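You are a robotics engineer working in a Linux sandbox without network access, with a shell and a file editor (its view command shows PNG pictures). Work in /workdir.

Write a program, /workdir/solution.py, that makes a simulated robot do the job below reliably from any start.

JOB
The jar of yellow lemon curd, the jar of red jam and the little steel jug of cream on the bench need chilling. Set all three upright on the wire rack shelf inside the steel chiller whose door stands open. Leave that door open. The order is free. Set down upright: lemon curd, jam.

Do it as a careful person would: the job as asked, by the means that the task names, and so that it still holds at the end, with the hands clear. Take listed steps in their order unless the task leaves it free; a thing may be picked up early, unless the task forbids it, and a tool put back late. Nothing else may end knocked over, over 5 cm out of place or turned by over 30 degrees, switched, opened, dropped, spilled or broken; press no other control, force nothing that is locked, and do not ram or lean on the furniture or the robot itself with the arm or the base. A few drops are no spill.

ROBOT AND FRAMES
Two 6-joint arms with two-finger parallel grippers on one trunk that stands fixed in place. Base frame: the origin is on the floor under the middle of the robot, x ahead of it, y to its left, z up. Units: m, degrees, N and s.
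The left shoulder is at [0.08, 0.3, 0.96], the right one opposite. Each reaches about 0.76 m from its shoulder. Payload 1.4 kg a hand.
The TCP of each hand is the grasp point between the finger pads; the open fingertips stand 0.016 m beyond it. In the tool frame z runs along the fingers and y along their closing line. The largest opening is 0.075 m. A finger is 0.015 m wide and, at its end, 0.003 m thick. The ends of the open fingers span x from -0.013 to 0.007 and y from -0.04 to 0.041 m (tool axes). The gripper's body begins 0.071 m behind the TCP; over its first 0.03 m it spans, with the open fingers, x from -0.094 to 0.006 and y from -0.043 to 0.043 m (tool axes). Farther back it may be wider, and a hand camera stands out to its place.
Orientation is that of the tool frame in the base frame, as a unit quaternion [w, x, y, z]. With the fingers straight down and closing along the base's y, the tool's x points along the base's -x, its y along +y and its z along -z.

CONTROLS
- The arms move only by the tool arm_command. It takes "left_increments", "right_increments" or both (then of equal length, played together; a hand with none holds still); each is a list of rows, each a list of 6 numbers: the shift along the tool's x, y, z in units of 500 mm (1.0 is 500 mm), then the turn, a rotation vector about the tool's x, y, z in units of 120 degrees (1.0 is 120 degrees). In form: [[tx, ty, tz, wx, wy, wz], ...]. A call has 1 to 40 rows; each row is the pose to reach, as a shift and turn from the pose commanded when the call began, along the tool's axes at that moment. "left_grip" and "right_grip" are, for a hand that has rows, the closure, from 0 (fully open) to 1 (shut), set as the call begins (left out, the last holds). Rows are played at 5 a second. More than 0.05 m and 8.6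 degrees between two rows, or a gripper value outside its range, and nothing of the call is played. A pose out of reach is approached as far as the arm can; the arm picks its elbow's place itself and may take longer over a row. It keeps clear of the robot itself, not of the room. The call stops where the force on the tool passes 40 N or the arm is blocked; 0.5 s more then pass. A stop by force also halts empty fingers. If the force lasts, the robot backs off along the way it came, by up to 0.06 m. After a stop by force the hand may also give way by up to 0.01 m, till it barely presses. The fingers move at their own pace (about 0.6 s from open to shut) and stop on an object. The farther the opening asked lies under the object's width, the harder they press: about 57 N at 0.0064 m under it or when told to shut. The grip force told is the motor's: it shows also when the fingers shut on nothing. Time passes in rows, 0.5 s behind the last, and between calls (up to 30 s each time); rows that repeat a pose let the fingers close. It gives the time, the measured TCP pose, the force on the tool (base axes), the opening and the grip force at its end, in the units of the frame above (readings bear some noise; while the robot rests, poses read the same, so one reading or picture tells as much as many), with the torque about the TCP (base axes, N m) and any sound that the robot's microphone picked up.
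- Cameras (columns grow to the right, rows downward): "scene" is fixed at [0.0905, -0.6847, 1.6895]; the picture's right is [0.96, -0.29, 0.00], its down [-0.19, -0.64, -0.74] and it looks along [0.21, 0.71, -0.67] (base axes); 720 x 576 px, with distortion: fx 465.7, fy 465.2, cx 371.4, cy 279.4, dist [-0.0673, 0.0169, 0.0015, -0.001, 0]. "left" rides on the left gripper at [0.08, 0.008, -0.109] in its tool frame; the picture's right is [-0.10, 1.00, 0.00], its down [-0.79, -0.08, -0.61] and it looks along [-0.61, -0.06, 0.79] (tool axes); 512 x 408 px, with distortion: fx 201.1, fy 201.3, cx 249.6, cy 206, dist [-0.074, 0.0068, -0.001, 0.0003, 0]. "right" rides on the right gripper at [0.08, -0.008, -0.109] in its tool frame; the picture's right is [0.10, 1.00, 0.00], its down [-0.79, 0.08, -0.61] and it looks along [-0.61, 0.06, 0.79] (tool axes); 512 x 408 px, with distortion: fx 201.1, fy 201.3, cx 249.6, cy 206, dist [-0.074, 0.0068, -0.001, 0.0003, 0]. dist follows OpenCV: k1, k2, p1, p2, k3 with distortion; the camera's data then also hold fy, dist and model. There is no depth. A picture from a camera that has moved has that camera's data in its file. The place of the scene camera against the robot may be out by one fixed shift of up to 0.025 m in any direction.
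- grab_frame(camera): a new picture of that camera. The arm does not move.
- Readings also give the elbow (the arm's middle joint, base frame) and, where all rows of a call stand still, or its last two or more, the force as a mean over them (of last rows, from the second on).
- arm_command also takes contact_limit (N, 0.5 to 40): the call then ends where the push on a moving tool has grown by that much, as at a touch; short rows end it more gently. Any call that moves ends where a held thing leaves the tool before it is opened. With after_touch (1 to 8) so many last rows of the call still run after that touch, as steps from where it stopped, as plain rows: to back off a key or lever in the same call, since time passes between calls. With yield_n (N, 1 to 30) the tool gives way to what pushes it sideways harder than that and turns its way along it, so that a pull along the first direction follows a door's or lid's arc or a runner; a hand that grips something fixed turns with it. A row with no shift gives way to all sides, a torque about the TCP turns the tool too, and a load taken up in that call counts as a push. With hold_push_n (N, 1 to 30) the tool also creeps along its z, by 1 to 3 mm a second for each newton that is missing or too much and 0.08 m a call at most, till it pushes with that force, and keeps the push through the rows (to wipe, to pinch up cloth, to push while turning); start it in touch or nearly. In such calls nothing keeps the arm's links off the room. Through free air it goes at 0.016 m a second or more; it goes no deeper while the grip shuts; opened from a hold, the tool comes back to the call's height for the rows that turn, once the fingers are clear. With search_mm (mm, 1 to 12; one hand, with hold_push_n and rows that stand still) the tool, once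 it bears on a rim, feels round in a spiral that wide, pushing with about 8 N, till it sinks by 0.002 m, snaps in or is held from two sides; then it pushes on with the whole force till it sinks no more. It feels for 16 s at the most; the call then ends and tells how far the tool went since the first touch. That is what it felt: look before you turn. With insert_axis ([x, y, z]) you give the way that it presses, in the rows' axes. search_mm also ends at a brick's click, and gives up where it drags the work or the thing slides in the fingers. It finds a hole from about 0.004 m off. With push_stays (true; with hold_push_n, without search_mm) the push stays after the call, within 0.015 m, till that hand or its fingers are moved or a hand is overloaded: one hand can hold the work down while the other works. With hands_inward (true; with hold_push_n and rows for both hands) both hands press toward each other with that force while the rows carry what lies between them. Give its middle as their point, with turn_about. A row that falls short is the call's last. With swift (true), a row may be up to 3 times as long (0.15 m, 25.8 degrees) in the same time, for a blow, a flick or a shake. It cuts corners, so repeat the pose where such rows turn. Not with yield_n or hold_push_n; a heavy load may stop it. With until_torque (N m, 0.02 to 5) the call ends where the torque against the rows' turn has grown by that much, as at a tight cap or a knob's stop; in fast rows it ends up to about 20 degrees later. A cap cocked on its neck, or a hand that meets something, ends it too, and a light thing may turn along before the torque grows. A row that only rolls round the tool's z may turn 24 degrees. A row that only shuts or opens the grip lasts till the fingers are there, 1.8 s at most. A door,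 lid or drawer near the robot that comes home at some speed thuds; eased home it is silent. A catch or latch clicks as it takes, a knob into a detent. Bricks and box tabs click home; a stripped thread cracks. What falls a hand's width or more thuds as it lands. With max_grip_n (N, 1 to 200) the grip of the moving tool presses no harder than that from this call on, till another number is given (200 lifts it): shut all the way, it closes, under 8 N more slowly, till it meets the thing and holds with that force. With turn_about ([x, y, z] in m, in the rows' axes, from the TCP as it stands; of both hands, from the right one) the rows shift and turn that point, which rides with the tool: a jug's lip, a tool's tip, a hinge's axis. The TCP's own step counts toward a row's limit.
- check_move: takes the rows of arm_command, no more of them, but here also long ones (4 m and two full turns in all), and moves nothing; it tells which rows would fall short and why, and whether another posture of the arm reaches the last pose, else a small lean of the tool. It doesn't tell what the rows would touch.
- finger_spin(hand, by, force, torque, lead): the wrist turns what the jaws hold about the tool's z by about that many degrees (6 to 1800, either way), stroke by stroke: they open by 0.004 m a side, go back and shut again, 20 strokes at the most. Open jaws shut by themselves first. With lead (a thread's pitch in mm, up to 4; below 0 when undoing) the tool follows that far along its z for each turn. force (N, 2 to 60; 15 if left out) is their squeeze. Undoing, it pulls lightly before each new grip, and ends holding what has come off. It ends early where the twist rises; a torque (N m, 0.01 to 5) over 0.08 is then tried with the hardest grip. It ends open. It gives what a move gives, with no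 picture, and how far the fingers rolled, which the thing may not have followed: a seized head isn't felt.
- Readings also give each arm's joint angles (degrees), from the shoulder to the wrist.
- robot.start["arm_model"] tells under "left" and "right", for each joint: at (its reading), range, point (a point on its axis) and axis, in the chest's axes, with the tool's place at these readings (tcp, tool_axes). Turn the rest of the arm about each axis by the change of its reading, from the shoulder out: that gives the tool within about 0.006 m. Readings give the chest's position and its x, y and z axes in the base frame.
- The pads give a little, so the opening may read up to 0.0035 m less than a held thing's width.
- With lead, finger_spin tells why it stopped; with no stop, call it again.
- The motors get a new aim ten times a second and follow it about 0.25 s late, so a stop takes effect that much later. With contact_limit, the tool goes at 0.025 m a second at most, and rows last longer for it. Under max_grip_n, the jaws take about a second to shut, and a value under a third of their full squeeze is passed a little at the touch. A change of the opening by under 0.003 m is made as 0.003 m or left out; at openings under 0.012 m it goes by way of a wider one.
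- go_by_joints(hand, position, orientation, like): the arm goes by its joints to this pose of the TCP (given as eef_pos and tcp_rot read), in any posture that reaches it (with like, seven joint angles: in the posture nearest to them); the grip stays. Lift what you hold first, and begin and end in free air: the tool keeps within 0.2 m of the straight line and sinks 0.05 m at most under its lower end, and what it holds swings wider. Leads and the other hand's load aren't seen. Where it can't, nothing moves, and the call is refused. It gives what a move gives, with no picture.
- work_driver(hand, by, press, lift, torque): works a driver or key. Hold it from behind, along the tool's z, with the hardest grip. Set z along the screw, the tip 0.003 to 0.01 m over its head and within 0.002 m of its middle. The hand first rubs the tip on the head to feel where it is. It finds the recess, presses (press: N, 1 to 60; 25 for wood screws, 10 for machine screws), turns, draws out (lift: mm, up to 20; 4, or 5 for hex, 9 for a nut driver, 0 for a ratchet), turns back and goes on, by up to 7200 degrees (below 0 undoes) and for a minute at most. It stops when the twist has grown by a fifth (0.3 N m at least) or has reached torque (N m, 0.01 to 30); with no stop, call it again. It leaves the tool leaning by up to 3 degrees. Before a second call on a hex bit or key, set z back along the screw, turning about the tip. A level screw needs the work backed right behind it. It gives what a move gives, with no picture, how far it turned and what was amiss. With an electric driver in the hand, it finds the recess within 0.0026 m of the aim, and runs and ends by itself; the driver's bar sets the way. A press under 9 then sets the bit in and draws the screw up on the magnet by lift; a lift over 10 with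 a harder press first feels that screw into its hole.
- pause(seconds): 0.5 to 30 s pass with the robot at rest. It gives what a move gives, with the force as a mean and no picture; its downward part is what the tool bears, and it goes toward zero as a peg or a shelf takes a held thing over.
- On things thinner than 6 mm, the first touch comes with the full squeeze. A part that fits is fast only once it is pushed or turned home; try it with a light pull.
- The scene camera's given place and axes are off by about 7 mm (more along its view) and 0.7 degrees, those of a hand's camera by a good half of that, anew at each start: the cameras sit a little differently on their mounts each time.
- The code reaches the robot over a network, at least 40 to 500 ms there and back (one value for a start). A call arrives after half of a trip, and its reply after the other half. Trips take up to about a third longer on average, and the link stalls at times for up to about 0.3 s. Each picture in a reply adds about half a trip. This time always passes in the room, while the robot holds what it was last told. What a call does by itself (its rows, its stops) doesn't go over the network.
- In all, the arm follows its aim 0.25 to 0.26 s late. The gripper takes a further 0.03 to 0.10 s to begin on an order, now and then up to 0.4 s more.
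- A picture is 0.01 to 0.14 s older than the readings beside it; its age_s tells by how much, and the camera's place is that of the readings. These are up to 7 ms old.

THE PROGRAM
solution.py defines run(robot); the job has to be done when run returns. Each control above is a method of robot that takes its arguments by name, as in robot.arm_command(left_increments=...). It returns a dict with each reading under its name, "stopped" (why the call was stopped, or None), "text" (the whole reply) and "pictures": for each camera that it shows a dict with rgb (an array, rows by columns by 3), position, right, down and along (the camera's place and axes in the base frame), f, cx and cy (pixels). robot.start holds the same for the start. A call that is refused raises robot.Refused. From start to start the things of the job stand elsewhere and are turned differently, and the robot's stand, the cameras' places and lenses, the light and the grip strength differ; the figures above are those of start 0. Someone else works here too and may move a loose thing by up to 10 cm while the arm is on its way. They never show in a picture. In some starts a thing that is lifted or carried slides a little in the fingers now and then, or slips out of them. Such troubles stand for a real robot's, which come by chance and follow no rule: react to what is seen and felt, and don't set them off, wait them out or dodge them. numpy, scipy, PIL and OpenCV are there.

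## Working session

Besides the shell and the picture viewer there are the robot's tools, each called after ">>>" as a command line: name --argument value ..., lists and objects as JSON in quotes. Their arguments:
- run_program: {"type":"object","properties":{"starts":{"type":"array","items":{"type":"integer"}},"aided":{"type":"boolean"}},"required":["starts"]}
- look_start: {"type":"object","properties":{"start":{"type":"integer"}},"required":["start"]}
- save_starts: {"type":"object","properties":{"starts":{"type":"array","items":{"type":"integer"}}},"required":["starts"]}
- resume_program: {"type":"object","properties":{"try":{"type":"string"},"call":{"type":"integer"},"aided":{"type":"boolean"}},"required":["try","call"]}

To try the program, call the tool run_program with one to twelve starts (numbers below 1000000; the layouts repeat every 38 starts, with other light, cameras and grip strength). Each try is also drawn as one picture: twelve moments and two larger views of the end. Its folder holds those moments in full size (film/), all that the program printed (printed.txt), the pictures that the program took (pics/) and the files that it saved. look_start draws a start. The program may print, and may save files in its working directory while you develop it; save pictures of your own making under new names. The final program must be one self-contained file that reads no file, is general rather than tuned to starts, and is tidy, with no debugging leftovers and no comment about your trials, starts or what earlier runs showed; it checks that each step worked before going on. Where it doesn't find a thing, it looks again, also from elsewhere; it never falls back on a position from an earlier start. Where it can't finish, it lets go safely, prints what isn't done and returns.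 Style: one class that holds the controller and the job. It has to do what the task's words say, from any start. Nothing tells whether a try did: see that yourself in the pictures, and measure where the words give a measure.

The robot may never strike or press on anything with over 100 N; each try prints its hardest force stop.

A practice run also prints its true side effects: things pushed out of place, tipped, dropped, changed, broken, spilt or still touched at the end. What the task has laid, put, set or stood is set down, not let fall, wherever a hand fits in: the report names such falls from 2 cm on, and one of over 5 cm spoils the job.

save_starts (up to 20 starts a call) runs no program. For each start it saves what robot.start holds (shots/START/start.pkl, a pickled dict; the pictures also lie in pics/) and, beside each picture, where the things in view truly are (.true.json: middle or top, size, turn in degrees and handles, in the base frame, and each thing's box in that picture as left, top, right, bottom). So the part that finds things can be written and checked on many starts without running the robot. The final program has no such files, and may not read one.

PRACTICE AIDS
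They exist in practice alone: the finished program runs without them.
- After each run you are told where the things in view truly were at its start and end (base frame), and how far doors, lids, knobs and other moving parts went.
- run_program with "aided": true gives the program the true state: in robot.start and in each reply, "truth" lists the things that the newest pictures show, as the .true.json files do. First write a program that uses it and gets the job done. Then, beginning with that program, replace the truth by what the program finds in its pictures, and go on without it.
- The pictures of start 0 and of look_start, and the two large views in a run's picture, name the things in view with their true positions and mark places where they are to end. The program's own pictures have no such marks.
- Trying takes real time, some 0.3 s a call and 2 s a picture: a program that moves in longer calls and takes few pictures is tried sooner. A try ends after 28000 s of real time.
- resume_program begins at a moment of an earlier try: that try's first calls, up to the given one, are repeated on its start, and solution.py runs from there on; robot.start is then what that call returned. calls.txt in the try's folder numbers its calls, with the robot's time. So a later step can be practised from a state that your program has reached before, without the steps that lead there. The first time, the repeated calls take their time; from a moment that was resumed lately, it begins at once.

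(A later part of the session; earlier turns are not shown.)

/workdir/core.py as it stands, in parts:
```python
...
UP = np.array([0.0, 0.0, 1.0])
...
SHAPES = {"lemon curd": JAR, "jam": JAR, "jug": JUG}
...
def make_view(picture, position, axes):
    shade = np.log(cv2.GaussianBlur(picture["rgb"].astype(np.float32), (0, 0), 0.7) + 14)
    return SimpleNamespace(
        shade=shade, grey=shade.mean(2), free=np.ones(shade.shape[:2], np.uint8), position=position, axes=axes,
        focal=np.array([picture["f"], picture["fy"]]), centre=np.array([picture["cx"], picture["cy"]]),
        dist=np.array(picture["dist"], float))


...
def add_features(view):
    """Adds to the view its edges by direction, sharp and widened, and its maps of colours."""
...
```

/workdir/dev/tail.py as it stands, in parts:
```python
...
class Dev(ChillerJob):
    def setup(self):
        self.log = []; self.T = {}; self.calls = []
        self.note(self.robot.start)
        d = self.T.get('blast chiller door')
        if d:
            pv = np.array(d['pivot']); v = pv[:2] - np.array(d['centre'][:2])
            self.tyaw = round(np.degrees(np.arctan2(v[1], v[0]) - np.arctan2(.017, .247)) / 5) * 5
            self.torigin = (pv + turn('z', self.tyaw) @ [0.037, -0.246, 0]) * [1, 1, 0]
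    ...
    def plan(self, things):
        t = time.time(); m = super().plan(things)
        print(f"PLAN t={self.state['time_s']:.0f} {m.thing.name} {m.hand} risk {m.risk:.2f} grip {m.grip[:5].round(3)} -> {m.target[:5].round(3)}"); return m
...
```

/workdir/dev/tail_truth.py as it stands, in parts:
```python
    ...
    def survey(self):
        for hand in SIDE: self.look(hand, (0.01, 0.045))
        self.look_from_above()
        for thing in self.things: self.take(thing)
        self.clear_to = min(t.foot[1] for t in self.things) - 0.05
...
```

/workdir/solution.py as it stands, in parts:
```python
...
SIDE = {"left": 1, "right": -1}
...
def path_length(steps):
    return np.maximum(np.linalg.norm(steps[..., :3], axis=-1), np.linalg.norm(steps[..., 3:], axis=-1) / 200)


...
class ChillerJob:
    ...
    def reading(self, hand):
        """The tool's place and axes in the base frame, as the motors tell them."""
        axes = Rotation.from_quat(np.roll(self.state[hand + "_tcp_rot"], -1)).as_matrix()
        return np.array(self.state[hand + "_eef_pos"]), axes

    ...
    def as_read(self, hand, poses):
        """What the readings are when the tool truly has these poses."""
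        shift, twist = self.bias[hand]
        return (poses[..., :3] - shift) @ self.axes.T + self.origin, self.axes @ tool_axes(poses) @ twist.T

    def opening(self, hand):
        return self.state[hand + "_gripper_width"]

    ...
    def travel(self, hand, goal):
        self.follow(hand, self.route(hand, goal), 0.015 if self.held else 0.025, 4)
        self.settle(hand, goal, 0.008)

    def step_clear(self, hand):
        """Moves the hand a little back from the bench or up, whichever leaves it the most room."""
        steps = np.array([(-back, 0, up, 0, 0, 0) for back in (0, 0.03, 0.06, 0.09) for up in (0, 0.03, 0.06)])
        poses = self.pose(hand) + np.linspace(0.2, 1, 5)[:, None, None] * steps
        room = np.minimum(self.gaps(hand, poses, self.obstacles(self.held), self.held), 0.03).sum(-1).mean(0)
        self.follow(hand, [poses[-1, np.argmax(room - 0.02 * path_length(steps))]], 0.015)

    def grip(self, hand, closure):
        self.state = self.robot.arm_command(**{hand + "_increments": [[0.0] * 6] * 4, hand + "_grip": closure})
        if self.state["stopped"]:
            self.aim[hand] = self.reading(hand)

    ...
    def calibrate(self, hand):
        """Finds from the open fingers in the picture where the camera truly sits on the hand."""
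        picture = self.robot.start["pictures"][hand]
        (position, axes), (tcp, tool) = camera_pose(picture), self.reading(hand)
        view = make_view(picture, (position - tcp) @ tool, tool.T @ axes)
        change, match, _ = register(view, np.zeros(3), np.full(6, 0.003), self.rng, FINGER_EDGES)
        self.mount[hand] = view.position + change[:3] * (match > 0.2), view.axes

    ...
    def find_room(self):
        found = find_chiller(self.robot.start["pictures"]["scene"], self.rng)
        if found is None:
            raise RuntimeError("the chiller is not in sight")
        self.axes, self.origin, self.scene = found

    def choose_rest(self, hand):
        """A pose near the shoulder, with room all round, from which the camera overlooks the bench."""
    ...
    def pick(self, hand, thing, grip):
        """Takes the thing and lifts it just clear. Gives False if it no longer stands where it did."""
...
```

```bash
cd /workdir && cat build.py dev/tail.py dev/tail_truth.py dev/run_truth.py dev/calls.py dev/planall.py detect.py; ls runs
```

```text
import sys,glob
src=''.join(open(f).read() for f in sorted(glob.glob('/workdir/src/*.py')))
mode=sys.argv[1]
parts={'truth':['tail','tail_truth','run_truth'],'dev':['tail','run_dev'],'final':[]}[mode]
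open('/workdir/core.py','w').write(src)
open('/workdir/solution.py','w').write(src+''.join(open(f'/workdir/dev/{p}.py').read() for p in parts))


import pickle, time, traceback
TRUE = {'lemon curd': 'lemon curd jar', 'jam': 'strawberry jam jar', 'jug': 'little milk jug'}


class Dev(ChillerJob):
    def setup(self):
        self.log = []; self.T = {}; self.calls = []
        self.note(self.robot.start)
        d = self.T.get('blast chiller door')
        if d:
            pv = np.array(d['pivot']); v = pv[:2] - np.array(d['centre'][:2])
            self.tyaw = round(np.degrees(np.arctan2(v[1], v[0]) - np.arctan2(.017, .247)) / 5) * 5
            self.torigin = (pv + turn('z', self.tyaw) @ [0.037, -0.246, 0]) * [1, 1, 0]
    def note(self, r):
        now = {t['name']: t for t in r.get('truth') or []}
        self.T.update(now); return now
    def truth(self, name, T=None):
        t = (T or self.T).get(TRUE[name])
        if t is None or not hasattr(self, 'tyaw'): return None
        c = np.array(t['centre']); c[2] -= SHAPES[name].height / 2
        if name == 'jug': c -= 0.0095 * np.array([np.cos(np.radians(t['yaw'])), np.sin(np.radians(t['yaw'])), 0])
        return (c - self.torigin) @ turn('z', self.tyaw), t['yaw'] - self.tyaw, t['tilt']
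    def picture(self, camera):
        r = self.robot.grab_frame(camera=camera); self.now = self.note(r); self.last = r['pictures'][camera]
        return self.last
    def record(self, camera, view):
        p = {k: v for k, v in self.last.items() if k != 'rgb'}; p['png'] = cv2.imencode('.png', self.last['rgb'])[1]
        self.log.append(dict(camera=camera, picture=p, position=view.position, axes=view.axes, fitted=view.fitted, free=np.packbits(view.free), stage=self.stage(),
            poses={h: self.pose(h) for h in SIDE}, opening={h: self.opening(h) for h in SIDE}, bias=dict(self.bias), room=(self.axes, self.origin), held=self.held and self.held.name,
            truth={n: self.truth(n) for n in TRUE}, fresh=[n for n in TRUE if TRUE[n] in self.now], belief={t.name: (t.foot, t.handle) for t in self.things}, time=self.state['time_s']))
    def stage(self):
        return (['end'] + [f.name for f in traceback.extract_stack() if f.name in ('survey', 'pick', 'put', 'work', 'recover', 'shift', 'check')])[-1]
    def look(self, hand, *a, **k):
        before = self.bias[hand][0]
        view = super().look(hand, *a, **k); self.record(hand, view)
        if not view.fitted or np.abs(self.bias[hand][0] - before).max() > 0.006: print(' look', self.stage(), hand, view.fitted, ((self.bias[hand][0] - before) * 1e3).round())
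        if self.held and self.truth(self.held.name):
            f, _, tilt = self.truth(self.held.name); print('  held', ((f + self.held.shape.grip_height * UP - self.pose(hand)[:3]) * 1e3).round(), 'tilt', tilt, 'w', self.opening(hand))
        return view
    def look_from_above(self):
        view = super().look_from_above(); self.record('scene', view); return view
    def plan(self, things):
        t = time.time(); m = super().plan(things)
        print(f"PLAN t={self.state['time_s']:.0f} {m.thing.name} {m.hand} risk {m.risk:.2f} grip {m.grip[:5].round(3)} -> {m.target[:5].round(3)}"); return m
    def send(self, hand, poses, lead, **options):
        try:
            super().send(hand, poses, lead, **options)
        finally:
            self.calls.append((self.state['time_s'], hand, self.stage(), poses[-1], self.pose(hand), lead[0], self.opening(hand), self.state[hand + '_contact_force'], self.held and self.held.name))
            text = self.state['text']; extra = [l for l in text.split('\n') if ':' not in l[:24] and not l.startswith(('a turn', 'left', 'right', 'chest')) and l.strip()]
            if extra or self.state['stopped']: print('  TEXT', self.state['time_s'], self.state['stopped'], self.pose(hand).round(3), extra)
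    def take(self, thing):
        t = self.truth(thing.name)
        if t is None: return False
        if thing.foot is not None and np.linalg.norm(t[0] - thing.foot) > 0.008: print('  differs', thing.name, ((t[0] - thing.foot) * 1e3).round(), 'tilt', t[2])
        thing.foot, thing.handle = t[:2]; return t[2] < 10
    def survey(self):
        for hand in SIDE: self.look(hand, (0.01, 0.045))
        self.look_from_above()
        for thing in self.things: self.take(thing)
        self.clear_to = min(t.foot[1] for t in self.things) - 0.05
    def follow_thing(self, view, thing):
        return self.take(thing)


def run(robot):
    np.set_printoptions(suppress=True, linewidth=200)
    job = Dev(robot); job.setup()
    try:
        job.work()
    except RuntimeError as e:
        print('FAILED', e, job.state['time_s'], job.state['text'][-500:])
        for c in ('left', 'right'): job.look(c)
        job.look_from_above()
    finally:
        print('END', {t.name: t.done for t in job.things})
        pickle.dump((job.log, job.calls), open('log.pkl', 'wb'))
import sys,pickle,numpy as np
np.set_printoptions(suppress=True,linewidth=200)
log,calls=pickle.load(open(f'/workdir/runs/{sys.argv[1]}/log.pkl','rb'))
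a,b=float(sys.argv[2]),float(sys.argv[3])
for t,h,st,goal,pose,lead,w,F,held in calls:
    if a<=t<=b: e=pose-goal; print(f"{t:.1f} {h[0]} {st} goal {goal[:3].round(3)} {goal[3:5].round()} err {(e[:3]*1e3).round()} {e[3:].round(1)} lead {(lead*1e3).round()} w {w} F {np.round(F)}")
import sys,time; sys.path.insert(0,'/workdir')
from core import *
import lib
from t2 import truefoot,NAMES
np.set_printoptions(suppress=True,linewidth=200,precision=3)
def setup(s):
    st=lib.start(s); j=ChillerJob(SimpleNamespace(start=st)); yaw,o=lib.room(s); j.axes=turn('z',np.degrees(yaw)); j.origin=o
    j.P={h:j.pose(h) for h in SIDE}; j.pose=lambda h:j.P[h]
    return j,yaw,o
if __name__=='__main__':
  for s in [int(a) for a in sys.argv[1:]] or lib.STARTS:
    j,yaw,o=setup(s); T=lib.truth(s); out=f'{s:2d}'; t0=time.time()
    for h in SIDE:
        j.rest[h]=j.choose_rest(h); g0=j.gaps(h,j.P[h][None],j.obstacles()).min()
        j.follow=lambda h,n,*a: j.P.__setitem__(h,n[-1]); j.step_clear(h)
        try: r=j.route(h,j.rest[h]); g=j.gaps(h,subdivide([j.P[h],*r],.01),j.obstacles()).min()
        except RuntimeError: g=-1
        j.P[h]=j.rest[h]; out+=f' {h[0]}:{g0*1e3:.0f}/{g*1e3:.0f}/{j.gaps(h,j.P[h][None],j.obstacles()).min()*1e3:.0f}'
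    for t in j.things: t.foot=truefoot(T,t.name,yaw,o); t.handle=T[NAMES[t.name]]['yaw']-np.degrees(yaw)
    j.clear_to=min(t.foot[1] for t in j.things)-.05
    for _ in range(6):
        th=[t for t in j.things if not t.done]
        if not th: break
        m=j.plan(th); t=m.thing; g=j.gaps(m.hand,m.grip[None],j.obstacles(t)).min(); g2=j.gaps(m.hand,m.target[None],j.obstacles(t)).min()
        t.foot=foot_under(t.shape,m.target); t.handle+=m.target[3]-m.grip[3]; t.done=m.target[2]>RACK
        out+=f' | {t.name[:3]} {m.hand[0]} {m.risk:.2f} h{m.grip[3]:.0f} p{m.grip[4]:.0f} g{g*1e3:.0f} {"" if t.done else "RELAY"}y{m.target[1]:.2f} h{m.target[3]:.0f} g{g2*1e3:.0f}'
    print(out,f'{time.time()-t0:.0f}s',flush=True)
from vision import *
from motion import turn, UP, BENCH, RACK
SWITCHES = {"green": np.array([-0.005, -0.17, 1.346]), "red": np.array([0.025, -0.75, 1.346])}
JAR = SimpleNamespace(radius=0.038, height=0.115, walls=[(0.0325, 0.101, 0.0325, 0.114, 5), (0.0378, 0.01, 0.0378, 0.076, 6)],
                      rims=[(0.0325, 0.115, True, 14), (0.0325, 0.099, False, 14), (0.036, 0.001, False, 6)])
JUG = SimpleNamespace(radius=0.027, height=0.06, walls=[(0.0265, 0.004, 0.0229, 0.058, 10)],
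                      rims=[(0.0225, 0.06, True, 12), (0.0265, 0.0, False, 14)])
SHAPES = {"lemon curd": JAR, "jam": JAR, "jug": JUG}
BINS = 12

def ramp(value, low, high):
    return np.clip((value - low) / (high - low), 0, 1)

def add_features(view):
    y, x = np.mgrid[-5:6, -5:6]
    answers = []
    for angle in np.arange(BINS) * np.pi / BINS:
        along, across = x * np.cos(angle) + y * np.sin(angle), y * np.cos(angle) - x * np.sin(angle)
        kernel = across * np.exp(-0.5 * (across / 0.8) ** 2 - 0.5 * (along / 1.8) ** 2)
        slopes = cv2.filter2D(view.shade, -1, 2 * kernel / np.abs(kernel).sum())
        answers.append(np.sqrt((slopes ** 2).mean(2)))
    answers = np.array(answers)
    answers = np.maximum(answers - 1.3 * np.roll(answers, BINS // 2, 0) - 0.012, 0)
    view.sharp = np.sqrt(answers / (answers + 0.25))
    wide = [cv2.GaussianBlur(cv2.dilate(layer, np.ones((3, 3))), (0, 0), 0.8) for layer in answers / (answers + 0.05)]
    view.wide = np.array([layer - cv2.blur(layer, (21, 21)) for layer in wide])
    red, green, blue = view.shade.transpose(2, 0, 1)
    ruddy, warm = red - green, green - blue
    ruddy, warm = ruddy - np.median(ruddy), warm - np.median(warm)
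    view.gold = ramp(warm, 0.15, 0.4) * ramp(ruddy, 0.0, 0.08) * ramp(ruddy, 0.55, 0.4)
    view.red = ramp(ruddy, 0.25, 0.5) * ramp(warm, 0.3, 0.1)
    view.green = ramp(ruddy, -0.25, -0.5)
    view.yellow = ramp(warm, 0.3, 0.6) * ramp(ruddy, 0.2, 0.1)
    return view

def edge_answer(view, layers, points, tangents, order=0):
    pixels = project(view, points)
    heading = project(view, points + 1e-3 * tangents) - pixels
    bins = np.rint(np.arctan2(heading[..., 1], heading[..., 0]) / np.pi * BINS) % BINS
    return map_coordinates(layers, [bins, pixels[..., 1], pixels[..., 0]], order=order)

def find_chiller(picture, position, axes, rng):
    view = add_features(make_view(picture, position, axes))
    edges = EDGES[EDGES[:, 6] == STEP]
    guesses = []
    for colour, switch in SWITCHES.items():
        _, _, stats, centres = cv2.connectedComponentsWithStats((getattr(view, colour) > 0.9).astype(np.uint8))
        for area, pixel in zip(stats[1:, 4], centres[1:]):
            ray = rays(view, pixel)[0]
            for drop in np.arange(-0.03, 0.031, 0.01):
                distance = (switch[2] + drop - position[2]) / ray[2]
                if not (distance > 0.1 and 1e-4 < area * (distance / view.focal[0]) ** 2 < 1.2e-3):
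                    continue
                for yaw in np.arange(-90, 90, 2.0):
                    spin = turn("z", -yaw)
                    guess = SimpleNamespace(**{**vars(view), "position": switch - spin @ (distance * ray), "axes": spin @ axes})
                    if guess.position[0] < -0.02:
                        guesses.append((edge_answer(guess, view.wide, edges[:, :3], edges[:, 3:6]).sum(), guess))
    best = None
    for _, guess in sorted(guesses, key=lambda pair: -pair[0])[:4]:
        fit, _, match, count = register(guess, SWITCHES["green"], np.array([0.015] * 3 + [0.012, 0.012, 0.025]), rng)
        if match > 0.25 and (best is None or match * count > best[0]):
            best = match * count, fit, match
    if best is None:
        return None
    spin = axes @ best[1].axes.T
    room = turn("z", np.degrees(np.arctan2(spin[1, 0] - spin[0, 1], spin[0, 0] + spin[1, 1])))
    return room, (position - room @ best[1].position) * [1, 1, 0], best[1], best[2]

def around(view, feet, radius, height, angle):
    """Points on upright circles about the feet, at angles from the side that faces the camera."""
    to_camera = view.position - feet
    angle = np.arctan2(to_camera[:, 1], to_camera[:, 0])[:, None] + angle
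    outward = np.stack([np.cos(angle), np.sin(angle), 0 * angle], -1)
    return feet[:, None] + np.reshape(radius, (-1, 1)) * outward + np.reshape(height, (-1, 1)) * UP, outward

def outline(view, feet, shape):
    distance = np.linalg.norm((view.position - feet)[:, :2], axis=1, keepdims=True)
    points, tangents = [], []
    for r0, z0, r1, z1, count in shape.walls:
        for side in (-1, 1):
            radius = np.linspace(r0, r1, count)
            wall, outward = around(view, feet, radius, np.linspace(z0, z1, count), side * np.arccos(np.minimum(radius / distance, 1)))
            points.append(wall)
            tangents.append(UP + outward * (r1 - r0) / (z1 - z0))
    for radius, height, is_top, count in shape.rims:
        angle = np.linspace(-1.25, 1.25, count)
        if is_top and view.position[2] > feet[0, 2] + height:
            angle = np.r_[angle, angle + np.pi]
        rim, outward = around(view, feet, radius, height, angle)
        points.append(rim)
        tangents.append(np.cross(UP, outward))
    return np.concatenate(points, 1), np.concatenate(tangents, 1)

def likeness(view, name, feet):
    points, tangents = outline(view, feet, SHAPES[name])
    seen = in_sight(view, points[:, ::6]).mean(1)
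    pixels = project(view, points)
    score = (edge_answer(view, view.wide, points, tangents) * lookup(view.free, pixels, 0)).mean(1)
    if name != "jug":
        angle = np.linspace(-1, 1, 5)
        lid = project(view, around(view, feet, 0.0325, np.repeat([0.104, 0.112], 5), np.tile(angle, 2))[0])
        body = project(view, around(view, feet, 0.036, np.repeat([0.02, 0.04, 0.06], 5), np.tile(angle, 3))[0])
        filling = view.red if name == "jam" else np.maximum(view.yellow, view.green)
        score = score + 0.6 * np.sqrt(lookup(view.gold, lid, 0).mean(1) * lookup(filling, body, 0).mean(1)) - 0.25
    return score * np.minimum(1.3 * seen, 1), seen

def grid(centre, reach, step):
    x, y = np.meshgrid(*[np.arange(-r, r + step / 2, step) for r in np.broadcast_to(reach, 2)])
    return centre + np.stack([x.ravel(), y.ravel(), 0 * x.ravel()], 1)

def sharpen(views, name, foot):
    for reach, step in ((0.008, 0.001), (0.001, 0.00025)):
        feet = grid(foot, reach, step)
        score = 0
        for view in views:
            points, tangents = outline(view, feet, SHAPES[name])
            score = score + (edge_answer(view, view.sharp, points, tangents, 1) * lookup(view.free, project(view, points), 0)).mean(1)
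        foot = feet[np.argmax(score)]
    return foot
002_start1
004_start22
005_start1
005_start37
008_start18
009_start18
010_start0
010_start1
010_start2
010_start3
011_start2
012_start2
013_start2
014_start2
015_start2
016_start1
016_start10
016_start2
016_start4
016_start5
016_start7
016_start8
016_start9
```

```bash
cd /workdir && python dev/calls.py 016_start1 50 65; echo; python dev/calls.py 016_start2 76 91; echo; python dev/calls.py 016_start10 104 119; cat runs/016_start10/printed.txt | tail -30
```

```text
50.1 l pick goal [-0.08  -0.17   1.036] [0. 2.] err [ 3. -1. -1.] [-0.2 -0.4 -0.2] lead [-53.  -7.   5.] w 0.0633 F [ 0.  0. -7.]
52.4 l put goal [-0.08  -0.161  1.09 ] [1. 2.] err [ 1. -5. -5.] [-0.5  0.5  0.3] lead [-55.  -6.   2.] w 0.0633 F [ 0. -1. -8.]
54.0 l put goal [-0.082 -0.154  1.131] [2. 2.] err [ 4. -1.  0.] [0.  0.  0.4] lead [-60.  -2.   0.] w 0.0633 F [-0. -1. -8.]
55.5 l put goal [-0.084 -0.146  1.171] [3. 2.] err [ 2.  1. -0.] [ 0.2 -0.1  0.4] lead [-60.  -0.  -3.] w 0.0633 F [ 2. -1. -8.]
57.1 l put goal [-0.063 -0.125  1.181] [0. 2.] err [-3.  3.  4.] [ 0.5  0.2 -1.8] lead [-60.  -1.  -5.] w 0.063 F [-1. -0. -7.]
59.1 l put goal [-0.063 -0.125  1.181] [0. 2.] err [-0. -2.  2.] [-0.2  0.2 -0.5] lead [-55.  -5.  -2.] w 0.063 F [-3.  1. -5.]
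62.8 l put goal [-0.063 -0.125  1.181] [0. 2.] err [  2.  -1. -21.] [-0.   2.4  0.3] lead [-54.  -4.  -2.] w 0.063 F [-1.  1. -2.]
62.8 l put goal [-0.063 -0.125  1.181] [0. 2.] err [  2.  -1. -21.] [-0.   2.4  0.3] lead [-54.  -4.  -2.] w 0.063 F [-1.  1. -2.]

76.0 l put goal [-0.03   0.021  1.179] [-12.   3.] err [ 0.  0. -0.] [ 0.1 -0.3  0.1] lead [-66.  -2.  -3.] w 0.0633 F [-5.  0. -7.]
77.5 l put goal [-0.013  0.018  1.178] [-12.   3.] err [-0. -1. -1.] [-0.1 -0.1  0.1] lead [-66.  -2.  -3.] w 0.0633 F [-4.  1. -9.]
79.0 l put goal [0.004 0.014 1.177] [-12.   2.] err [-0.  0. -1.] [0.1 0.1 0.1] lead [-67.  -2.  -3.] w 0.0633 F [-5.  1. -7.]
80.5 l put goal [0.021 0.011 1.177] [-12.   2.] err [ 1.  0. -1.] [ 0.  -0.  -0.3] lead [-68.  -2.  -3.] w 0.0633 F [-4.  0. -8.]
82.0 l put goal [0.038 0.007 1.176] [-12.   2.] err [ 0. -0.  3.] [-0.1 -0.4  0. ] lead [-69.  -3.  -4.] w 0.0633 F [-4.  0. -8.]
83.5 l put goal [0.055 0.004 1.176] [-12.   2.] err [-1. -0. -4.] [-0.1  0.4 -0.1] lead [-66.  -2.  -4.] w 0.0633 F [-5.  1. -8.]
85.0 l put goal [0.072 0.    1.175] [-12.   2.] err [ 1.  0. -0.] [-0.1 -0.5  0. ] lead [-69.  -2.  -3.] w 0.0633 F [-5.  0. -8.]
88.9 l put goal [0.072 0.    1.163] [-12.   2.] err [ 1. -0.  1.] [0.3 0.4 0.1] lead [-69.  -3.  -4.] w 0.0633 F [-0. -0. -1.]
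88.9 l put goal [0.072 0.    1.163] [-12.   2.] err [ 1. -0.  1.] [0.3 0.4 0.1] lead [-69.  -3.  -4.] w 0.0633 F [-0. -0. -1.]

104.8 l pick goal [-0.093 -0.488  1.006] [-24.   6.] err [-1.  0. -1.] [ 0.1  0.  -0. ] lead [ 5. -1.  1.] w 0.075 F [-2.  5. -0.]
107.5 l pick goal [-0.093 -0.488  1.021] [-24.   6.] err [  1.  -1. -14.] [-0.3  0.9  0.7] lead [ 5. -1.  2.] w 0.0634 F [-2.  3. -4.]
108.7 l pick goal [-0.093 -0.488  1.021] [-24.   6.] err [ -1.  -1. -13.] [-0.2  1.5  1. ] lead [-9. -0. -0.] w 0.0634 F [-3.  6. -4.]
109.8 l pick goal [-0.093 -0.488  1.021] [-24.   6.] err [  1.  -0. -12.] [-0.2  1.5  1.2] lead [-23.   1.  -2.] w 0.0634 F [ 3. -5. -4.]
111.0 l pick goal [-0.093 -0.488  1.021] [-24.   6.] err [ -1.   2. -11.] [-0.2  2.   1.6] lead [-35.   2.  -4.] w 0.0634 F [ 3. -6. -5.]
112.1 l pick goal [-0.093 -0.488  1.021] [-24.   6.] err [ -1.   3. -11.] [-0.1  1.8  1.6] lead [-46.   1.  -5.] w 0.0634 F [ 2. -5. -5.]
113.3 l pick goal [-0.093 -0.488  1.021] [-24.   6.] err [ -1.   3. -10.] [0.  1.2 1.4] lead [-57.   0.  -5.] w 0.0634 F [ 1. -3. -8.]
116.8 l pick goal [-0.093 -0.488  1.021] [-24.   6.] err [ -2.   3. -14.] [-0.1  1.8  1.4] lead [-67.  -1.  -5.] w 0.0634 F [-1.  2. -1.]
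116.8 l pick goal [-0.093 -0.488  1.021] [-24.   6.] err [ -2.   3. -14.] [-0.1  1.8  1.4] lead [-67.  -1.  -5.] w 0.0634 F [-1.  2. -1.]
 look survey left True [ -9. -15.  -7.]
 look survey right True [-14. -11.  10.]
PLAN t=18 lemon curd left risk 0.01 grip [-0.051 -0.115  1.006  0.     6.   ] -> [0.072 0.125 1.167 0.    2.   ]
 look pick left True [ 8.  4. -2.]
 look put left False [0. 0. 0.]
  held [ 0. -5. -2.] tilt 5 w 0.0631
PLAN t=85 jam left risk 0.01 grip [ -0.093  -0.488   1.006 -24.      6.   ] -> [ 0.072 -0.125  1.167  0.     2.   ]
  TEXT 116.8 stopped in row 4 (left hand): the arm was blocked; the commanded pose is now the measured one [ -0.095  -0.485   1.008 -24.142   7.756   1.407] ['stopped in row 4 (left hand): the arm was blocked; the commanded pose is now the measured one']
  TEXT 116.8 stopped in row 4 (left hand): the arm was blocked; the commanded pose is now the measured one [ -0.095  -0.485   1.008 -24.142   7.756   1.407] ['stopped in row 4 (left hand): the arm was blocked; the commanded pose is now the measured one']
FAILED the left arm was stopped: stopped in row 4 (left hand): the arm was blocked; the commanded pose is now the measured one 116.8 ntact_force: [-0.4, 0.8, -0.3]
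right_wrist_torque: [0.01, -0.01, 0.0]
right_gripper_width: 0.075
right_grip_force: 0.1
right_joint angles: [-7.7, -49.4, 0.0, 119.7, 63.2, 62.1, -23.9]
right_elbow: [-0.119, -0.2759, 1.1321]
left joints allow a turn about the tool's z of: [120.0, -110.0]
chest position: [-0.0001, 0.0001, 0.96]
chest axes: [[1.0, 0.0, 0.0], [0.0, 1.0, 0.0], [0.0, 0.0, 1.0]]
stops so far: 2
stopped in row 4 (left hand): the arm was blocked; the commanded pose is now the measured one
  held [-0.  1.  2.] tilt 2 w 0.0634
  held [211.  68. -87.] tilt 2 w 0.075
END {'lemon curd': np.True_, 'jam': False, 'jug': False}
```

```bash
cd /workdir && cat runs/016_start4/printed.txt | tail -22; python dev/calls.py 016_start4 0 400 | tail -24; ls runs/016_start4 runs/016_start4/film; tail -5 runs/016_start4/calls.txt
```

```text
PLAN t=20 jam left risk 0.10 grip [ -0.067  -0.242   1.006 -12.      6.   ] -> [  0.072   0.      1.167 -15.      2.   ]
 look pick left True [ -0.   0. -10.]
  TEXT 72.5 stopped in row 4 (left hand): the held thing left the tool; the commanded pose is now the measured one [ -0.088  -0.062   1.297 -71.794   1.702   5.951] ['stopped in row 4 (left hand): the held thing left the tool; the commanded pose is now the measured one']
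FAILED the jam slipped out of the fingers 72.5  0.2]
right_wrist_torque: [0.03, 0.01, 0.05]
right_gripper_width: 0.0749
right_grip_force: 0.0
right_joint angles: [-5.2, -50.7, 0.0, 120.4, 61.5, 66.9, -19.5]
right_elbow: [-0.1241, -0.2831, 1.127]
left joints allow a turn about the tool's z of: [110.0, -130.0]
chest position: [0.0002, -0.0, 0.9602]
chest axes: [[1.0, 0.0, -0.0001], [0.0, 1.0, 0.0001], [0.0001, -0.0001, 1.0]]
heard: thud, thud
stopped in row 4 (left hand): the held thing left the tool; the commanded pose is now the measured one
 look end left True [-3.  5.  8.]
  held [-136.  114. -925.] tilt 114 w 0.0
  held [ 181.  599. -980.] tilt 3 w 0.0749
END {'lemon curd': False, 'jam': False, 'jug': False}
34.3 l pick goal [-0.155 -0.223  1.021] [-12.   6.] err [-1.  3. -4.] [-0.1 -0.1  0.3] lead [  5.  -5. -29.] w 0.0749 F [ 0.  4. -1.]
36.5 l pick goal [-0.141 -0.225  1.007] [-13.   7.] err [-2.  0. -2.] [0.4 0.6 0.9] lead [  2.  -7. -28.] w 0.0749 F [-2.  3. -0.]
37.9 l pick goal [-0.126 -0.23   1.006] [-12.   6.] err [-1. -0.  1.] [ 0.  -0.1 -0.4] lead [ -1.  -7. -27.] w 0.0749 F [-2.  3. -0.]
40.1 l pick goal [-0.112 -0.233  1.007] [-12.   6.] err [ 1. -0.  2.] [-0.  -0.4 -0.5] lead [ -0.  -7. -26.] w 0.0749 F [-0.  3.  0.]
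41.5 l pick goal [-0.096 -0.236  1.006] [-12.   6.] err [-0. -0. -1.] [-0.2  0.1  0.2] lead [  2.  -7. -26.] w 0.0749 F [-2.  3. -1.]
43.0 l pick goal [-0.082 -0.239  1.006] [-12.   6.] err [ 0.  0. -0.] [-0.1  0.2  0.2] lead [  1.  -7. -26.] w 0.0749 F [-2.  3.  0.]
44.5 l pick goal [-0.067 -0.242  1.006] [-12.   6.] err [-1. -1.  1.] [ 0.  -0.1  0.2] lead [  1.  -7. -26.] w 0.0749 F [-3.  6. -1.]
47.4 l pick goal [-0.067 -0.242  1.021] [-12.   6.] err [  0.  -1. -13.] [0.  1.  1.1] lead [  2.  -7. -26.] w 0.0632 F [ 0. -2. -4.]
48.7 l pick goal [-0.067 -0.242  1.021] [-12.   6.] err [ -1.   1. -12.] [-0.3  1.7  1.9] lead [-11.  -6. -29.] w 0.0632 F [ 1. -3. -4.]
49.9 l pick goal [-0.067 -0.242  1.021] [-12.   6.] err [ -2.   2. -11.] [-0.5  2.   2.3] lead [-22.  -6. -29.] w 0.0632 F [ 1. -4. -2.]
51.2 l pick goal [-0.067 -0.242  1.021] [-12.   6.] err [-1.  2. -8.] [-0.2  1.   1.4] lead [-33.  -6. -29.] w 0.0632 F [ 2. -3. -5.]
52.3 l pick goal [-0.067 -0.242  1.021] [-12.   6.] err [-1.  1. -4.] [-0.   0.5  0.8] lead [-40.  -7. -29.] w 0.0632 F [ 2. -3. -7.]
53.5 l pick goal [-0.072 -0.241  1.027] [-12.   6.] err [ 1.  2. -1.] [ 0.  -0.4 -0.3] lead [-44.  -8. -29.] w 0.0632 F [ 1. -1. -8.]
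54.8 l pick goal [-0.077 -0.242  1.036] [-12.   6.] err [ 0. -0.  0.] [-0.1 -0.5 -0.3] lead [-45. -10. -30.] w 0.0632 F [ 0.  0. -8.]
57.6 l put goal [-0.081 -0.263  1.091] [-23.   5.] err [-1.  2. -6.] [ 0.8  2.  -0.3] lead [-45. -10. -30.] w 0.0632 F [ 2. -3. -8.]
59.3 l put goal [-0.085 -0.285  1.145] [-33.   5.] err [ -1.   3. -10.] [ 0.2  2.1 -1.6] lead [-50. -11. -31.] w 0.0632 F [-0.  0. -8.]
61.0 l put goal [-0.088 -0.306  1.199] [-44.   5.] err [-3.  6.  7.] [-0.2 -0.4 -2.3] lead [-59. -15. -32.] w 0.0632 F [-2.  4. -9.]
62.6 l put goal [-0.092 -0.327  1.253] [-54.   4.] err [ 1.  0. -4.] [-0.1  1.2 -2.2] lead [-51. -19. -25.] w 0.0632 F [-3.  2. -9.]
64.3 l put goal [-0.094 -0.308  1.281] [-62.   4.] err [ 6. -2. -7.] [ 0.5  1.1 -2. ] lead [-54. -22. -27.] w 0.0632 F [ 3. -6. -1.]
65.9 l put goal [-0.092 -0.25   1.284] [-67.   4.] err [-2.  6.  8.] [-0.4 -1.7 -2.4] lead [-60. -28. -33.] w 0.0632 F [ 2. -2. -0.]
67.6 l put goal [-0.09  -0.192  1.287] [-72.   4.] err [-0.  3.  9.] [-0.6 -2.5 -1.9] lead [-51. -32. -25.] w 0.0632 F [ 4. -3.  2.]
69.3 l put goal [-0.089 -0.134  1.29 ] [-77.   3.] err [-0.  3. 10.] [-0.1 -2.7 -1. ] lead [-42. -34. -18.] w 0.0632 F [ 2. -2. -2.]
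71.0 l put goal [-0.087 -0.076  1.293] [-82.   3.] err [-5.  4. 12.] [ 0. -3.  1.] lead [-32. -35. -13.] w 0.0632 F [-1. -1. -5.]
72.5 l put goal [-0.083 -0.056  1.274] [-70.   3.] err [-5. -6. 24.] [-1.6 -1.3  6. ] lead [-21. -30.  -7.] w 0.0 F [-1.  0. -0.]
runs/016_start4:
calls.txt
film
film.png
log.pkl
pics
printed.txt
solution.py

runs/016_start4/film:
00_0s.png
01_6s.png
02_17s.png
03_22s.png
04_28s.png
05_33s.png
06_46s.png
07_51s.png
08_58s.png
09_64s.png
10_74s.png
11_74s.png
46 71.0 s arm_command
47 72.5 s arm_command
48 72.6 s grab_frame
49 73.3 s grab_frame
50 73.9 s grab_frame
```

```bash
cd /workdir && python -c "
from PIL import Image
a=[Image.open(f'runs/016_start4/film/{n}.png') for n in ('08_58s','09_64s')]
print(a[0].size)
w,h=a[0].size
o=Image.new('RGB',(2*w,h))
for i,x in enumerate(a): o.paste(x,(i*w,0))
o.save('/tmp/v.png')"
```

```text
(640, 400)
```

View /tmp/v.png

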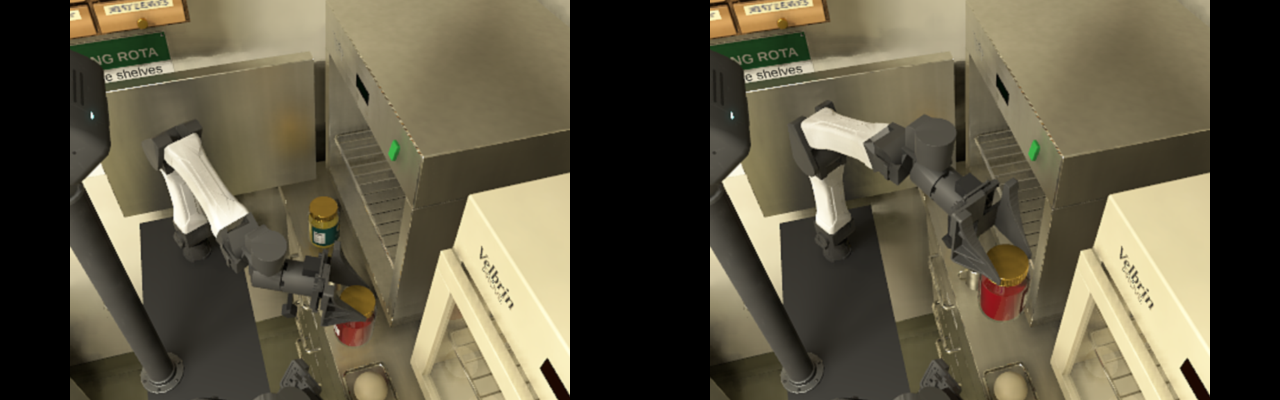

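```bash
cd /workdir && cat > dev/exp_block.py <<'EOF'


def run(robot):
    np.set_printoptions(suppress=True, linewidth=200)
    job = Dev(robot); job.setup()
    for hand in SIDE: job.calibrate(hand)
    job.find_room()
    for hand in SIDE:
        job.rest[hand] = job.choose_rest(hand); job.step_clear(hand); job.travel(hand, job.rest[hand])
    job.survey()
    rec = []
    for _ in range(3):
        m = job.plan(job.things)
        if job.pick(m.hand, m.thing, m.grip): break
    h = m.hand
    home = np.r_[-0.075, m.grip[1], 1.19, m.grip[3], 2, 0]
    rng = np.random.default_rng(1)
    def call(rows, tag):
        aim, ax = job.aim[h]; before = job.reading(h); t0 = job.state['time_s']; q0 = job.state[h + '_joint angles']
        rows = np.array(rows)
        job.state = robot.arm_command(**{h + '_increments': (rows / ([0.5] * 3 + [120] * 3)).tolist()})
        new = aim + ax @ rows[-1, :3], ax @ Rotation.from_rotvec(rows[-1, 3:], degrees=True).as_matrix()
        rec.append(dict(tag=tag, rows=rows, aim0=(aim, ax), aim1=new, before=before, after=job.reading(h), dt=job.state['time_s'] - t0, stopped=job.state['stopped'], q0=q0, q1=job.state[h + '_joint angles'], F=job.state[h + '_contact_force'], T=job.state[h + '_wrist_torque'], text=job.state['text'][-200:]))
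        job.aim[h] = job.reading(h) if job.state['stopped'] else new
        return job.state['stopped']
    def toward(goal, cap):
        p, a = job.as_read(h, goal); (rp, ra) = job.reading(h); aim, ax = job.aim[h]
        d = np.r_[(p - rp) @ ax, Rotation.from_matrix(ra.T @ a).as_rotvec(degrees=True)]
        return d * min(1, cap / max(path_length(d), 1e-9))
    try:
        for i in range(260):
            d = toward(home, 0.02)
            if path_length(d) > 0.012:
                call([d], 'home')
            else:
                kind = rng.integers(4)
                r = np.r_[rng.normal(size=3) * 0.006, rng.normal(size=3) * 1.2]
                if kind == 0: r[3:] = 0
                if kind == 1: r[:3] = 0
                if kind == 3: r *= 0.2
                call([r] * rng.integers(1, 4), 'k%d' % kind)
            if job.opening(h) < 0.03: break
    finally:
        print(len(rec), 'calls', sum(bool(r['stopped']) for r in rec), 'stops')
        pickle.dump(rec, open('rec.pkl', 'wb'))
EOF
cat src/*.py dev/tail.py dev/tail_truth.py dev/exp_block.py > solution.py
```

```text
(no output)
```

>>> run_program --starts '[1]' --aided true

```text
start 1: the program ran to its end; ended at 56 s after 38 calls; force stops 0; side effects: preserve was dropped, not set down; picture: runs/017_start1/film.png
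truly, at the start (base frame, m): little milk jug middle [0.508, -0.013, 0.93], turned 41.0 degrees; lemon curd jar middle [0.51, 0.17, 0.957], turned 59.0 degrees; strawberry jam jar middle [0.544, -0.117, 0.957], turned 165.0 degrees; small dough roll tray middle [0.5, -0.293, 0.906], turned -90.0 degrees; right dough roll middle [0.5, -0.343, 0.92], turned 90.0 degrees; left dough roll middle [0.5, -0.243, 0.92], turned 90.0 degrees; spare lids drawer middle [0.624, 0.33, 0.711], slid to 0.0 (shut 0.0, open 0.42); blast chiller door middle [0.296, 0.569, 1.105], turned to 90.0 degrees (shut 0.0, open 100.0); dough prover door middle [0.598, -0.251, 1.106], turned to 0.0 degrees (shut 0.0, open 100.0); water jug middle [0.536, -0.597, 0.965], turned -130.0 degrees; prover water dish middle [0.69, -0.34, 0.968], turned 90.0 degrees; bulk cupboard left door middle [0.478, -0.208, 0.501], turned to 0.0 degrees (shut 0.0, open 100.0)
truly, at the end (base frame, m): little milk jug middle [0.508, -0.013, 0.93], turned 41.0 degrees; blast chiller shelf top [0.75, 0.34, 1.06], turned 90.0 degrees; lemon curd jar middle [0.519, 0.175, 0.957], turned 66.0 degrees; strawberry jam jar middle [0.544, -0.117, 0.957], turned 165.0 degrees; blast chiller switch middle [0.575, 0.17, 1.346], turned to 0.0 degrees (shut 0.0, open 24.0); left dough roll middle [0.5, -0.243, 0.92], turned 90.0 degrees; small dough roll tray middle [0.5, -0.293, 0.906], turned -90.0 degrees; right dough roll middle [0.5, -0.343, 0.92], turned 90.0 degrees; dough prover door middle [0.598, -0.251, 1.106], turned to 0.0 degrees (shut 0.0, open 100.0)
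truly, parts that move: spare lids drawer slides from 0 (shut) to 420 (open) mm: 0 at the start, 0 to 0 on the way, 0 at the end; blast chiller door turns from 0 (shut) to 100 (open) degrees: 90 at the start, 90 to 90 on the way, 90 at the end; dough prover door turns from 0 (shut) to 100 (open) degrees: 0 at the start, 0 to 0 on the way, 0 at the end; bulk cupboard left door turns from 0 (shut) to 100 (open) degrees: 0 at the start, 0 to 0 on the way, 0 at the end; blast chiller switch turns from 0 (shut) to 24 (open) degrees: 0 at the start, 0 to 0 on the way, 0 at the end
 look survey left True [ 22.  -5. -13.]
 look survey right True [14. -4. -8.]
PLAN t=20 lemon curd left risk 0.01 grip [-0.07  -0.17   1.006  0.     2.   ] -> [0.072 0.125 1.167 0.    2.   ]
5 calls 1 stops
```

```bash
cd /workdir && python -c "
import pickle,numpy as np
np.set_printoptions(suppress=True,precision=3,linewidth=200)
rec=pickle.load(open('runs/017_start1/rec.pkl','rb'))
for r in rec: print(r['tag'],r['rows'],r['before'][0],r['after'][0],r['dt'],r['stopped'],r['F'],r['text'][-100:].replace('\n',' | '))
"; cat runs/017_start1/calls.txt | tail -14; for s in 7 8 9; do python dev/calls.py 016_start$s 0 400 | tail -5; grep -a heard runs/016_start$s/printed.txt; echo; done
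```

```text
home [[-0.019 -0.004  0.004  0.024  0.024  0.003]] [0.495 0.167 1.052] [0.495 0.167 1.066] 0.8999999999999986 None [-2.2, 1.5, -9.2] ion: [0.0002, 0.0001, 0.9601] | chest axes: [[1.0, 0.0, -0.0001], [0.0, 1.0, 0.0], [0.0001, 0.0, 1.0]]
home [[-0.019 -0.004  0.004  0.021 -0.091 -0.054]] [0.495 0.167 1.066] [0.498 0.167 1.085] 1.0 None [-3.1, 0.9, -10.1] ion: [0.0002, 0.0001, 0.9601] | chest axes: [[1.0, 0.0, -0.0001], [0.0, 1.0, 0.0], [0.0001, 0.0, 1.0]]
home [[-0.019 -0.004  0.004  0.049 -0.063 -0.036]] [0.498 0.167 1.085] [0.499 0.165 1.105] 0.8999999999999986 None [-1.4, 2.3, -10.1] ion: [0.0002, 0.0001, 0.9601] | chest axes: [[1.0, 0.0, -0.0001], [0.0, 1.0, 0.0], [0.0001, 0.0, 1.0]]
home [[-0.019 -0.003  0.004  0.026 -0.061 -0.01 ]] [0.499 0.165 1.105] [0.5   0.165 1.124] 1.0 None [0.8, 0.6, -9.1] ion: [0.0002, 0.0001, 0.9601] | chest axes: [[1.0, 0.0, -0.0001], [0.0, 1.0, 0.0], [0.0001, 0.0, 1.0]]
home [[-0.019 -0.003  0.004  0.031 -0.075 -0.053]] [0.5   0.165 1.124] [0.501 0.165 1.192] 1.4000000000000057 stopped in row 1 (left hand): the held thing left the tool; the commanded pose is now the measured one [0.4, 0.4, -3.2] opped in row 1 (left hand): the held thing left the tool; the commanded pose is now the measured one
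25 40.2 s arm_command
26 41.5 s arm_command
27 42.9 s arm_command
28 44.2 s arm_command
29 45.6 s arm_command
30 46.9 s arm_command
31 48.3 s arm_command
32 49.6 s arm_command
33 51.0 s arm_command
34 51.9 s arm_command
35 52.9 s arm_command
36 53.8 s arm_command
37 54.8 s arm_command
38 56.2 s arm_command
142.4 l pick goal [-0.041 -0.122  1.021] [0. 6.] err [ -4.   1. -13.] [-0.1  2.9  0.7] lead [-45.   1.   0.] w 0.0634 F [ 4. -1. -5.]
144.0 l pick goal [-0.041 -0.122  1.021] [0. 6.] err [-2.  1. -5.] [-0.1  1.   0.3] lead [-59.   1.  -0.] w 0.0634 F [ 4.  0. -7.]
145.3 l pick goal [-0.041 -0.122  1.021] [0. 6.] err [-1.  1. -1.] [0.6 0.2 0.1] lead [-64.   1.  -1.] w 0.0634 F [ 2.  0. -5.]
146.9 l pick goal [-0.047 -0.121  1.028] [0. 6.] err [ 1. -0.  1.] [ 0.1 -0.5 -0.1] lead [-65.  -1.  -0.] w 0.0634 F [ 2. -0. -7.]
149.2 l pick goal [-0.051 -0.122  1.036] [0. 6.] err [ 8. -1. 50.] [-0.1 -8.6 -2.3] lead [-64.  -0.  -0.] w 0.0 F [-1.  1.  1.]

50.4 l pick goal [-0.08  -0.289  1.021] [-24.   6.] err [ -2.   2. -13.] [-0.3  2.   1.8] lead [-11.  -7. -20.] w 0.0634 F [ 1.  1. -6.]
51.6 l pick goal [-0.08  -0.289  1.021] [-24.   6.] err [ -1.   2. -12.] [-0.3  2.1  2. ] lead [-23.  -7. -20.] w 0.0634 F [ 2. -3. -4.]
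52.9 l pick goal [-0.08  -0.289  1.021] [-24.   6.] err [ -1.   3. -12.] [-0.2  1.8  1.8] lead [-35.  -8. -20.] w 0.0634 F [ 1. -3. -7.]
54.2 l pick goal [-0.08  -0.289  1.021] [-24.   6.] err [-1.  3. -4.] [0.1 0.5 0.9] lead [-46.  -8. -21.] w 0.0634 F [ 3. -4. -5.]
55.7 l pick goal [-0.085 -0.288  1.027] [-24.   6.] err [ 4. -2. 47.] [ 0.4 -6.6 -6.3] lead [-51. -10. -20.] w 0.0 F [-1.  1. -2.]

47.2 l pick goal [-0.052 -0.208  1.006] [0. 6.] err [ 0.  0. -0.] [-0.2 -0.   0.3] lead [ 1. -1.  3.] w 0.075 F [-5.  5. -1.]
50.7 l pick goal [-0.052 -0.208  1.021] [0. 6.] err [  1.   0. -14.] [-0.   0.6  0.8] lead [ 2. -1.  2.] w 0.0633 F [ 1.  0. -4.]
52.2 l pick goal [-0.052 -0.208  1.021] [0. 6.] err [ -2.  -0. -13.] [-0.3  2.4  1.8] lead [-12.  -0.   0.] w 0.0633 F [ 1. -0. -6.]
53.8 l pick goal [-0.052 -0.208  1.021] [0. 6.] err [ -2.   1. -12.] [-0.2  2.1  2.2] lead [-25.   0.  -1.] w 0.0633 F [ 5. -4. -4.]
56.1 l pick goal [-0.052 -0.208  1.021] [0. 6.] err [ 2. -0. 30.] [ 0.2 -4.2 -3.8] lead [-37.   1.  -2.] w 0.0 F [ 2. -2.  1.]
```

```bash
cd /workdir && cat > dev/logtool.py <<'EOF'
import sys,pickle,glob; sys.path.insert(0,'/workdir')
from core import *
np.set_printoptions(suppress=True,linewidth=200,precision=3)
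def load(run): return pickle.load(open(f'/workdir/runs/{run}/log.pkl','rb'))[0]
def rgb(e): return cv2.imdecode(e['picture']['png'],1)
def view(e,features=True):
    p=dict(e['picture'],rgb=rgb(e)); v=make_view(p,e['position'],e['axes'])
    v.free=np.unpackbits(e['free'])[:v.free.size].reshape(v.free.shape); v.fitted=e['fitted']
    return add_features(v) if features else v
def runs(pat='*'): return sorted(f.split('/')[-2] for f in glob.glob(f'/workdir/runs/{pat}/log.pkl'))
def save(ims,name='/tmp/v.png',cols=2):
    h=max(i.shape[0] for i in ims); w=max(i.shape[1] for i in ims); rows=-(-len(ims)//cols)
    o=np.zeros((rows*h,cols*w,3),np.uint8)
    for k,i in enumerate(ims): o[k//cols*h:k//cols*h+i.shape[0],k%cols*w:k%cols*w+i.shape[1]]=i
    cv2.imwrite(name,o[...,::-1])
EOF
python build.py truth; cd dev; python -c "
from logtool import *
for r in runs('01[06]*'):
    out=[]
    for e in load(r):
        if e['held'] and e['camera']!='scene' and e['held'] in e['fresh'] and e['stage']=='put':
            f=e['truth'][e['held']][0]; d=f+SHAPES[e['held']].grip_height*UP-e['poses'][e['camera']][:3]
            out.append(f\"{e['held'][:3]} {(d*1e3).round()} fit {int(e['fitted'])}\")
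    print(r,out)
L=load('016_start5')
print([(i,e['stage'],e['camera'],e['held']) for i,e in enumerate(L)])
save([cv2.resize(rgb(L[i])[::-1,::-1],None,fx=1.5,fy=1.5) for i in (4,5)])
"
```

```text
010_start0 ['lem [ 1.  2. -3.] fit 1', 'jam [  3.  -0. -10.] fit 1', 'jug [ 6. -1.  1.] fit 1']
010_start1 ['lem [ 12.  -8. -11.] fit 0']
010_start2 []
010_start3 ['lem [-3. -3. -1.] fit 1', 'jam [ 3. -4. -0.] fit 1', 'jug [ 4. -2.  1.] fit 1']
016_start1 ['lem [-2. -3. -7.] fit 1']
016_start10 ['lem [ 0. -5. -2.] fit 0']
016_start2 ['lem [2. 1. 3.] fit 1']
016_start4 []
016_start5 ['jam [ 4.  2. -2.] fit 1', 'lem [ 1.  0. -4.] fit 1', 'jug [ 7. -1. -4.] fit 1', 'jug [ 6. -1.  2.] fit 1']
016_start7 ['jam [ 4. -1. -1.] fit 1']
016_start8 []
016_start9 []
[(0, 'survey', 'left', None), (1, 'survey', 'right', None), (2, 'survey', 'scene', None), (3, 'pick', 'left', None), (4, 'pick', 'left', None), (5, 'put', 'left', 'jam'), (6, 'work', 'left', None), (7, 'pick', 'left', None), (8, 'pick', 'left', None), (9, 'pick', 'left', None), (10, 'pick', 'left', None), (11, 'put', 'left', 'lemon curd'), (12, 'work', 'left', None), (13, 'pick', 'right', None), (14, 'pick', 'right', None), (15, 'put', 'right', 'jug'), (16, 'work', 'right', None), (17, 'pick', 'right', None), (18, 'pick', 'right', None), (19, 'put', 'right', 'jug'), (20, 'work', 'right', None)]
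```

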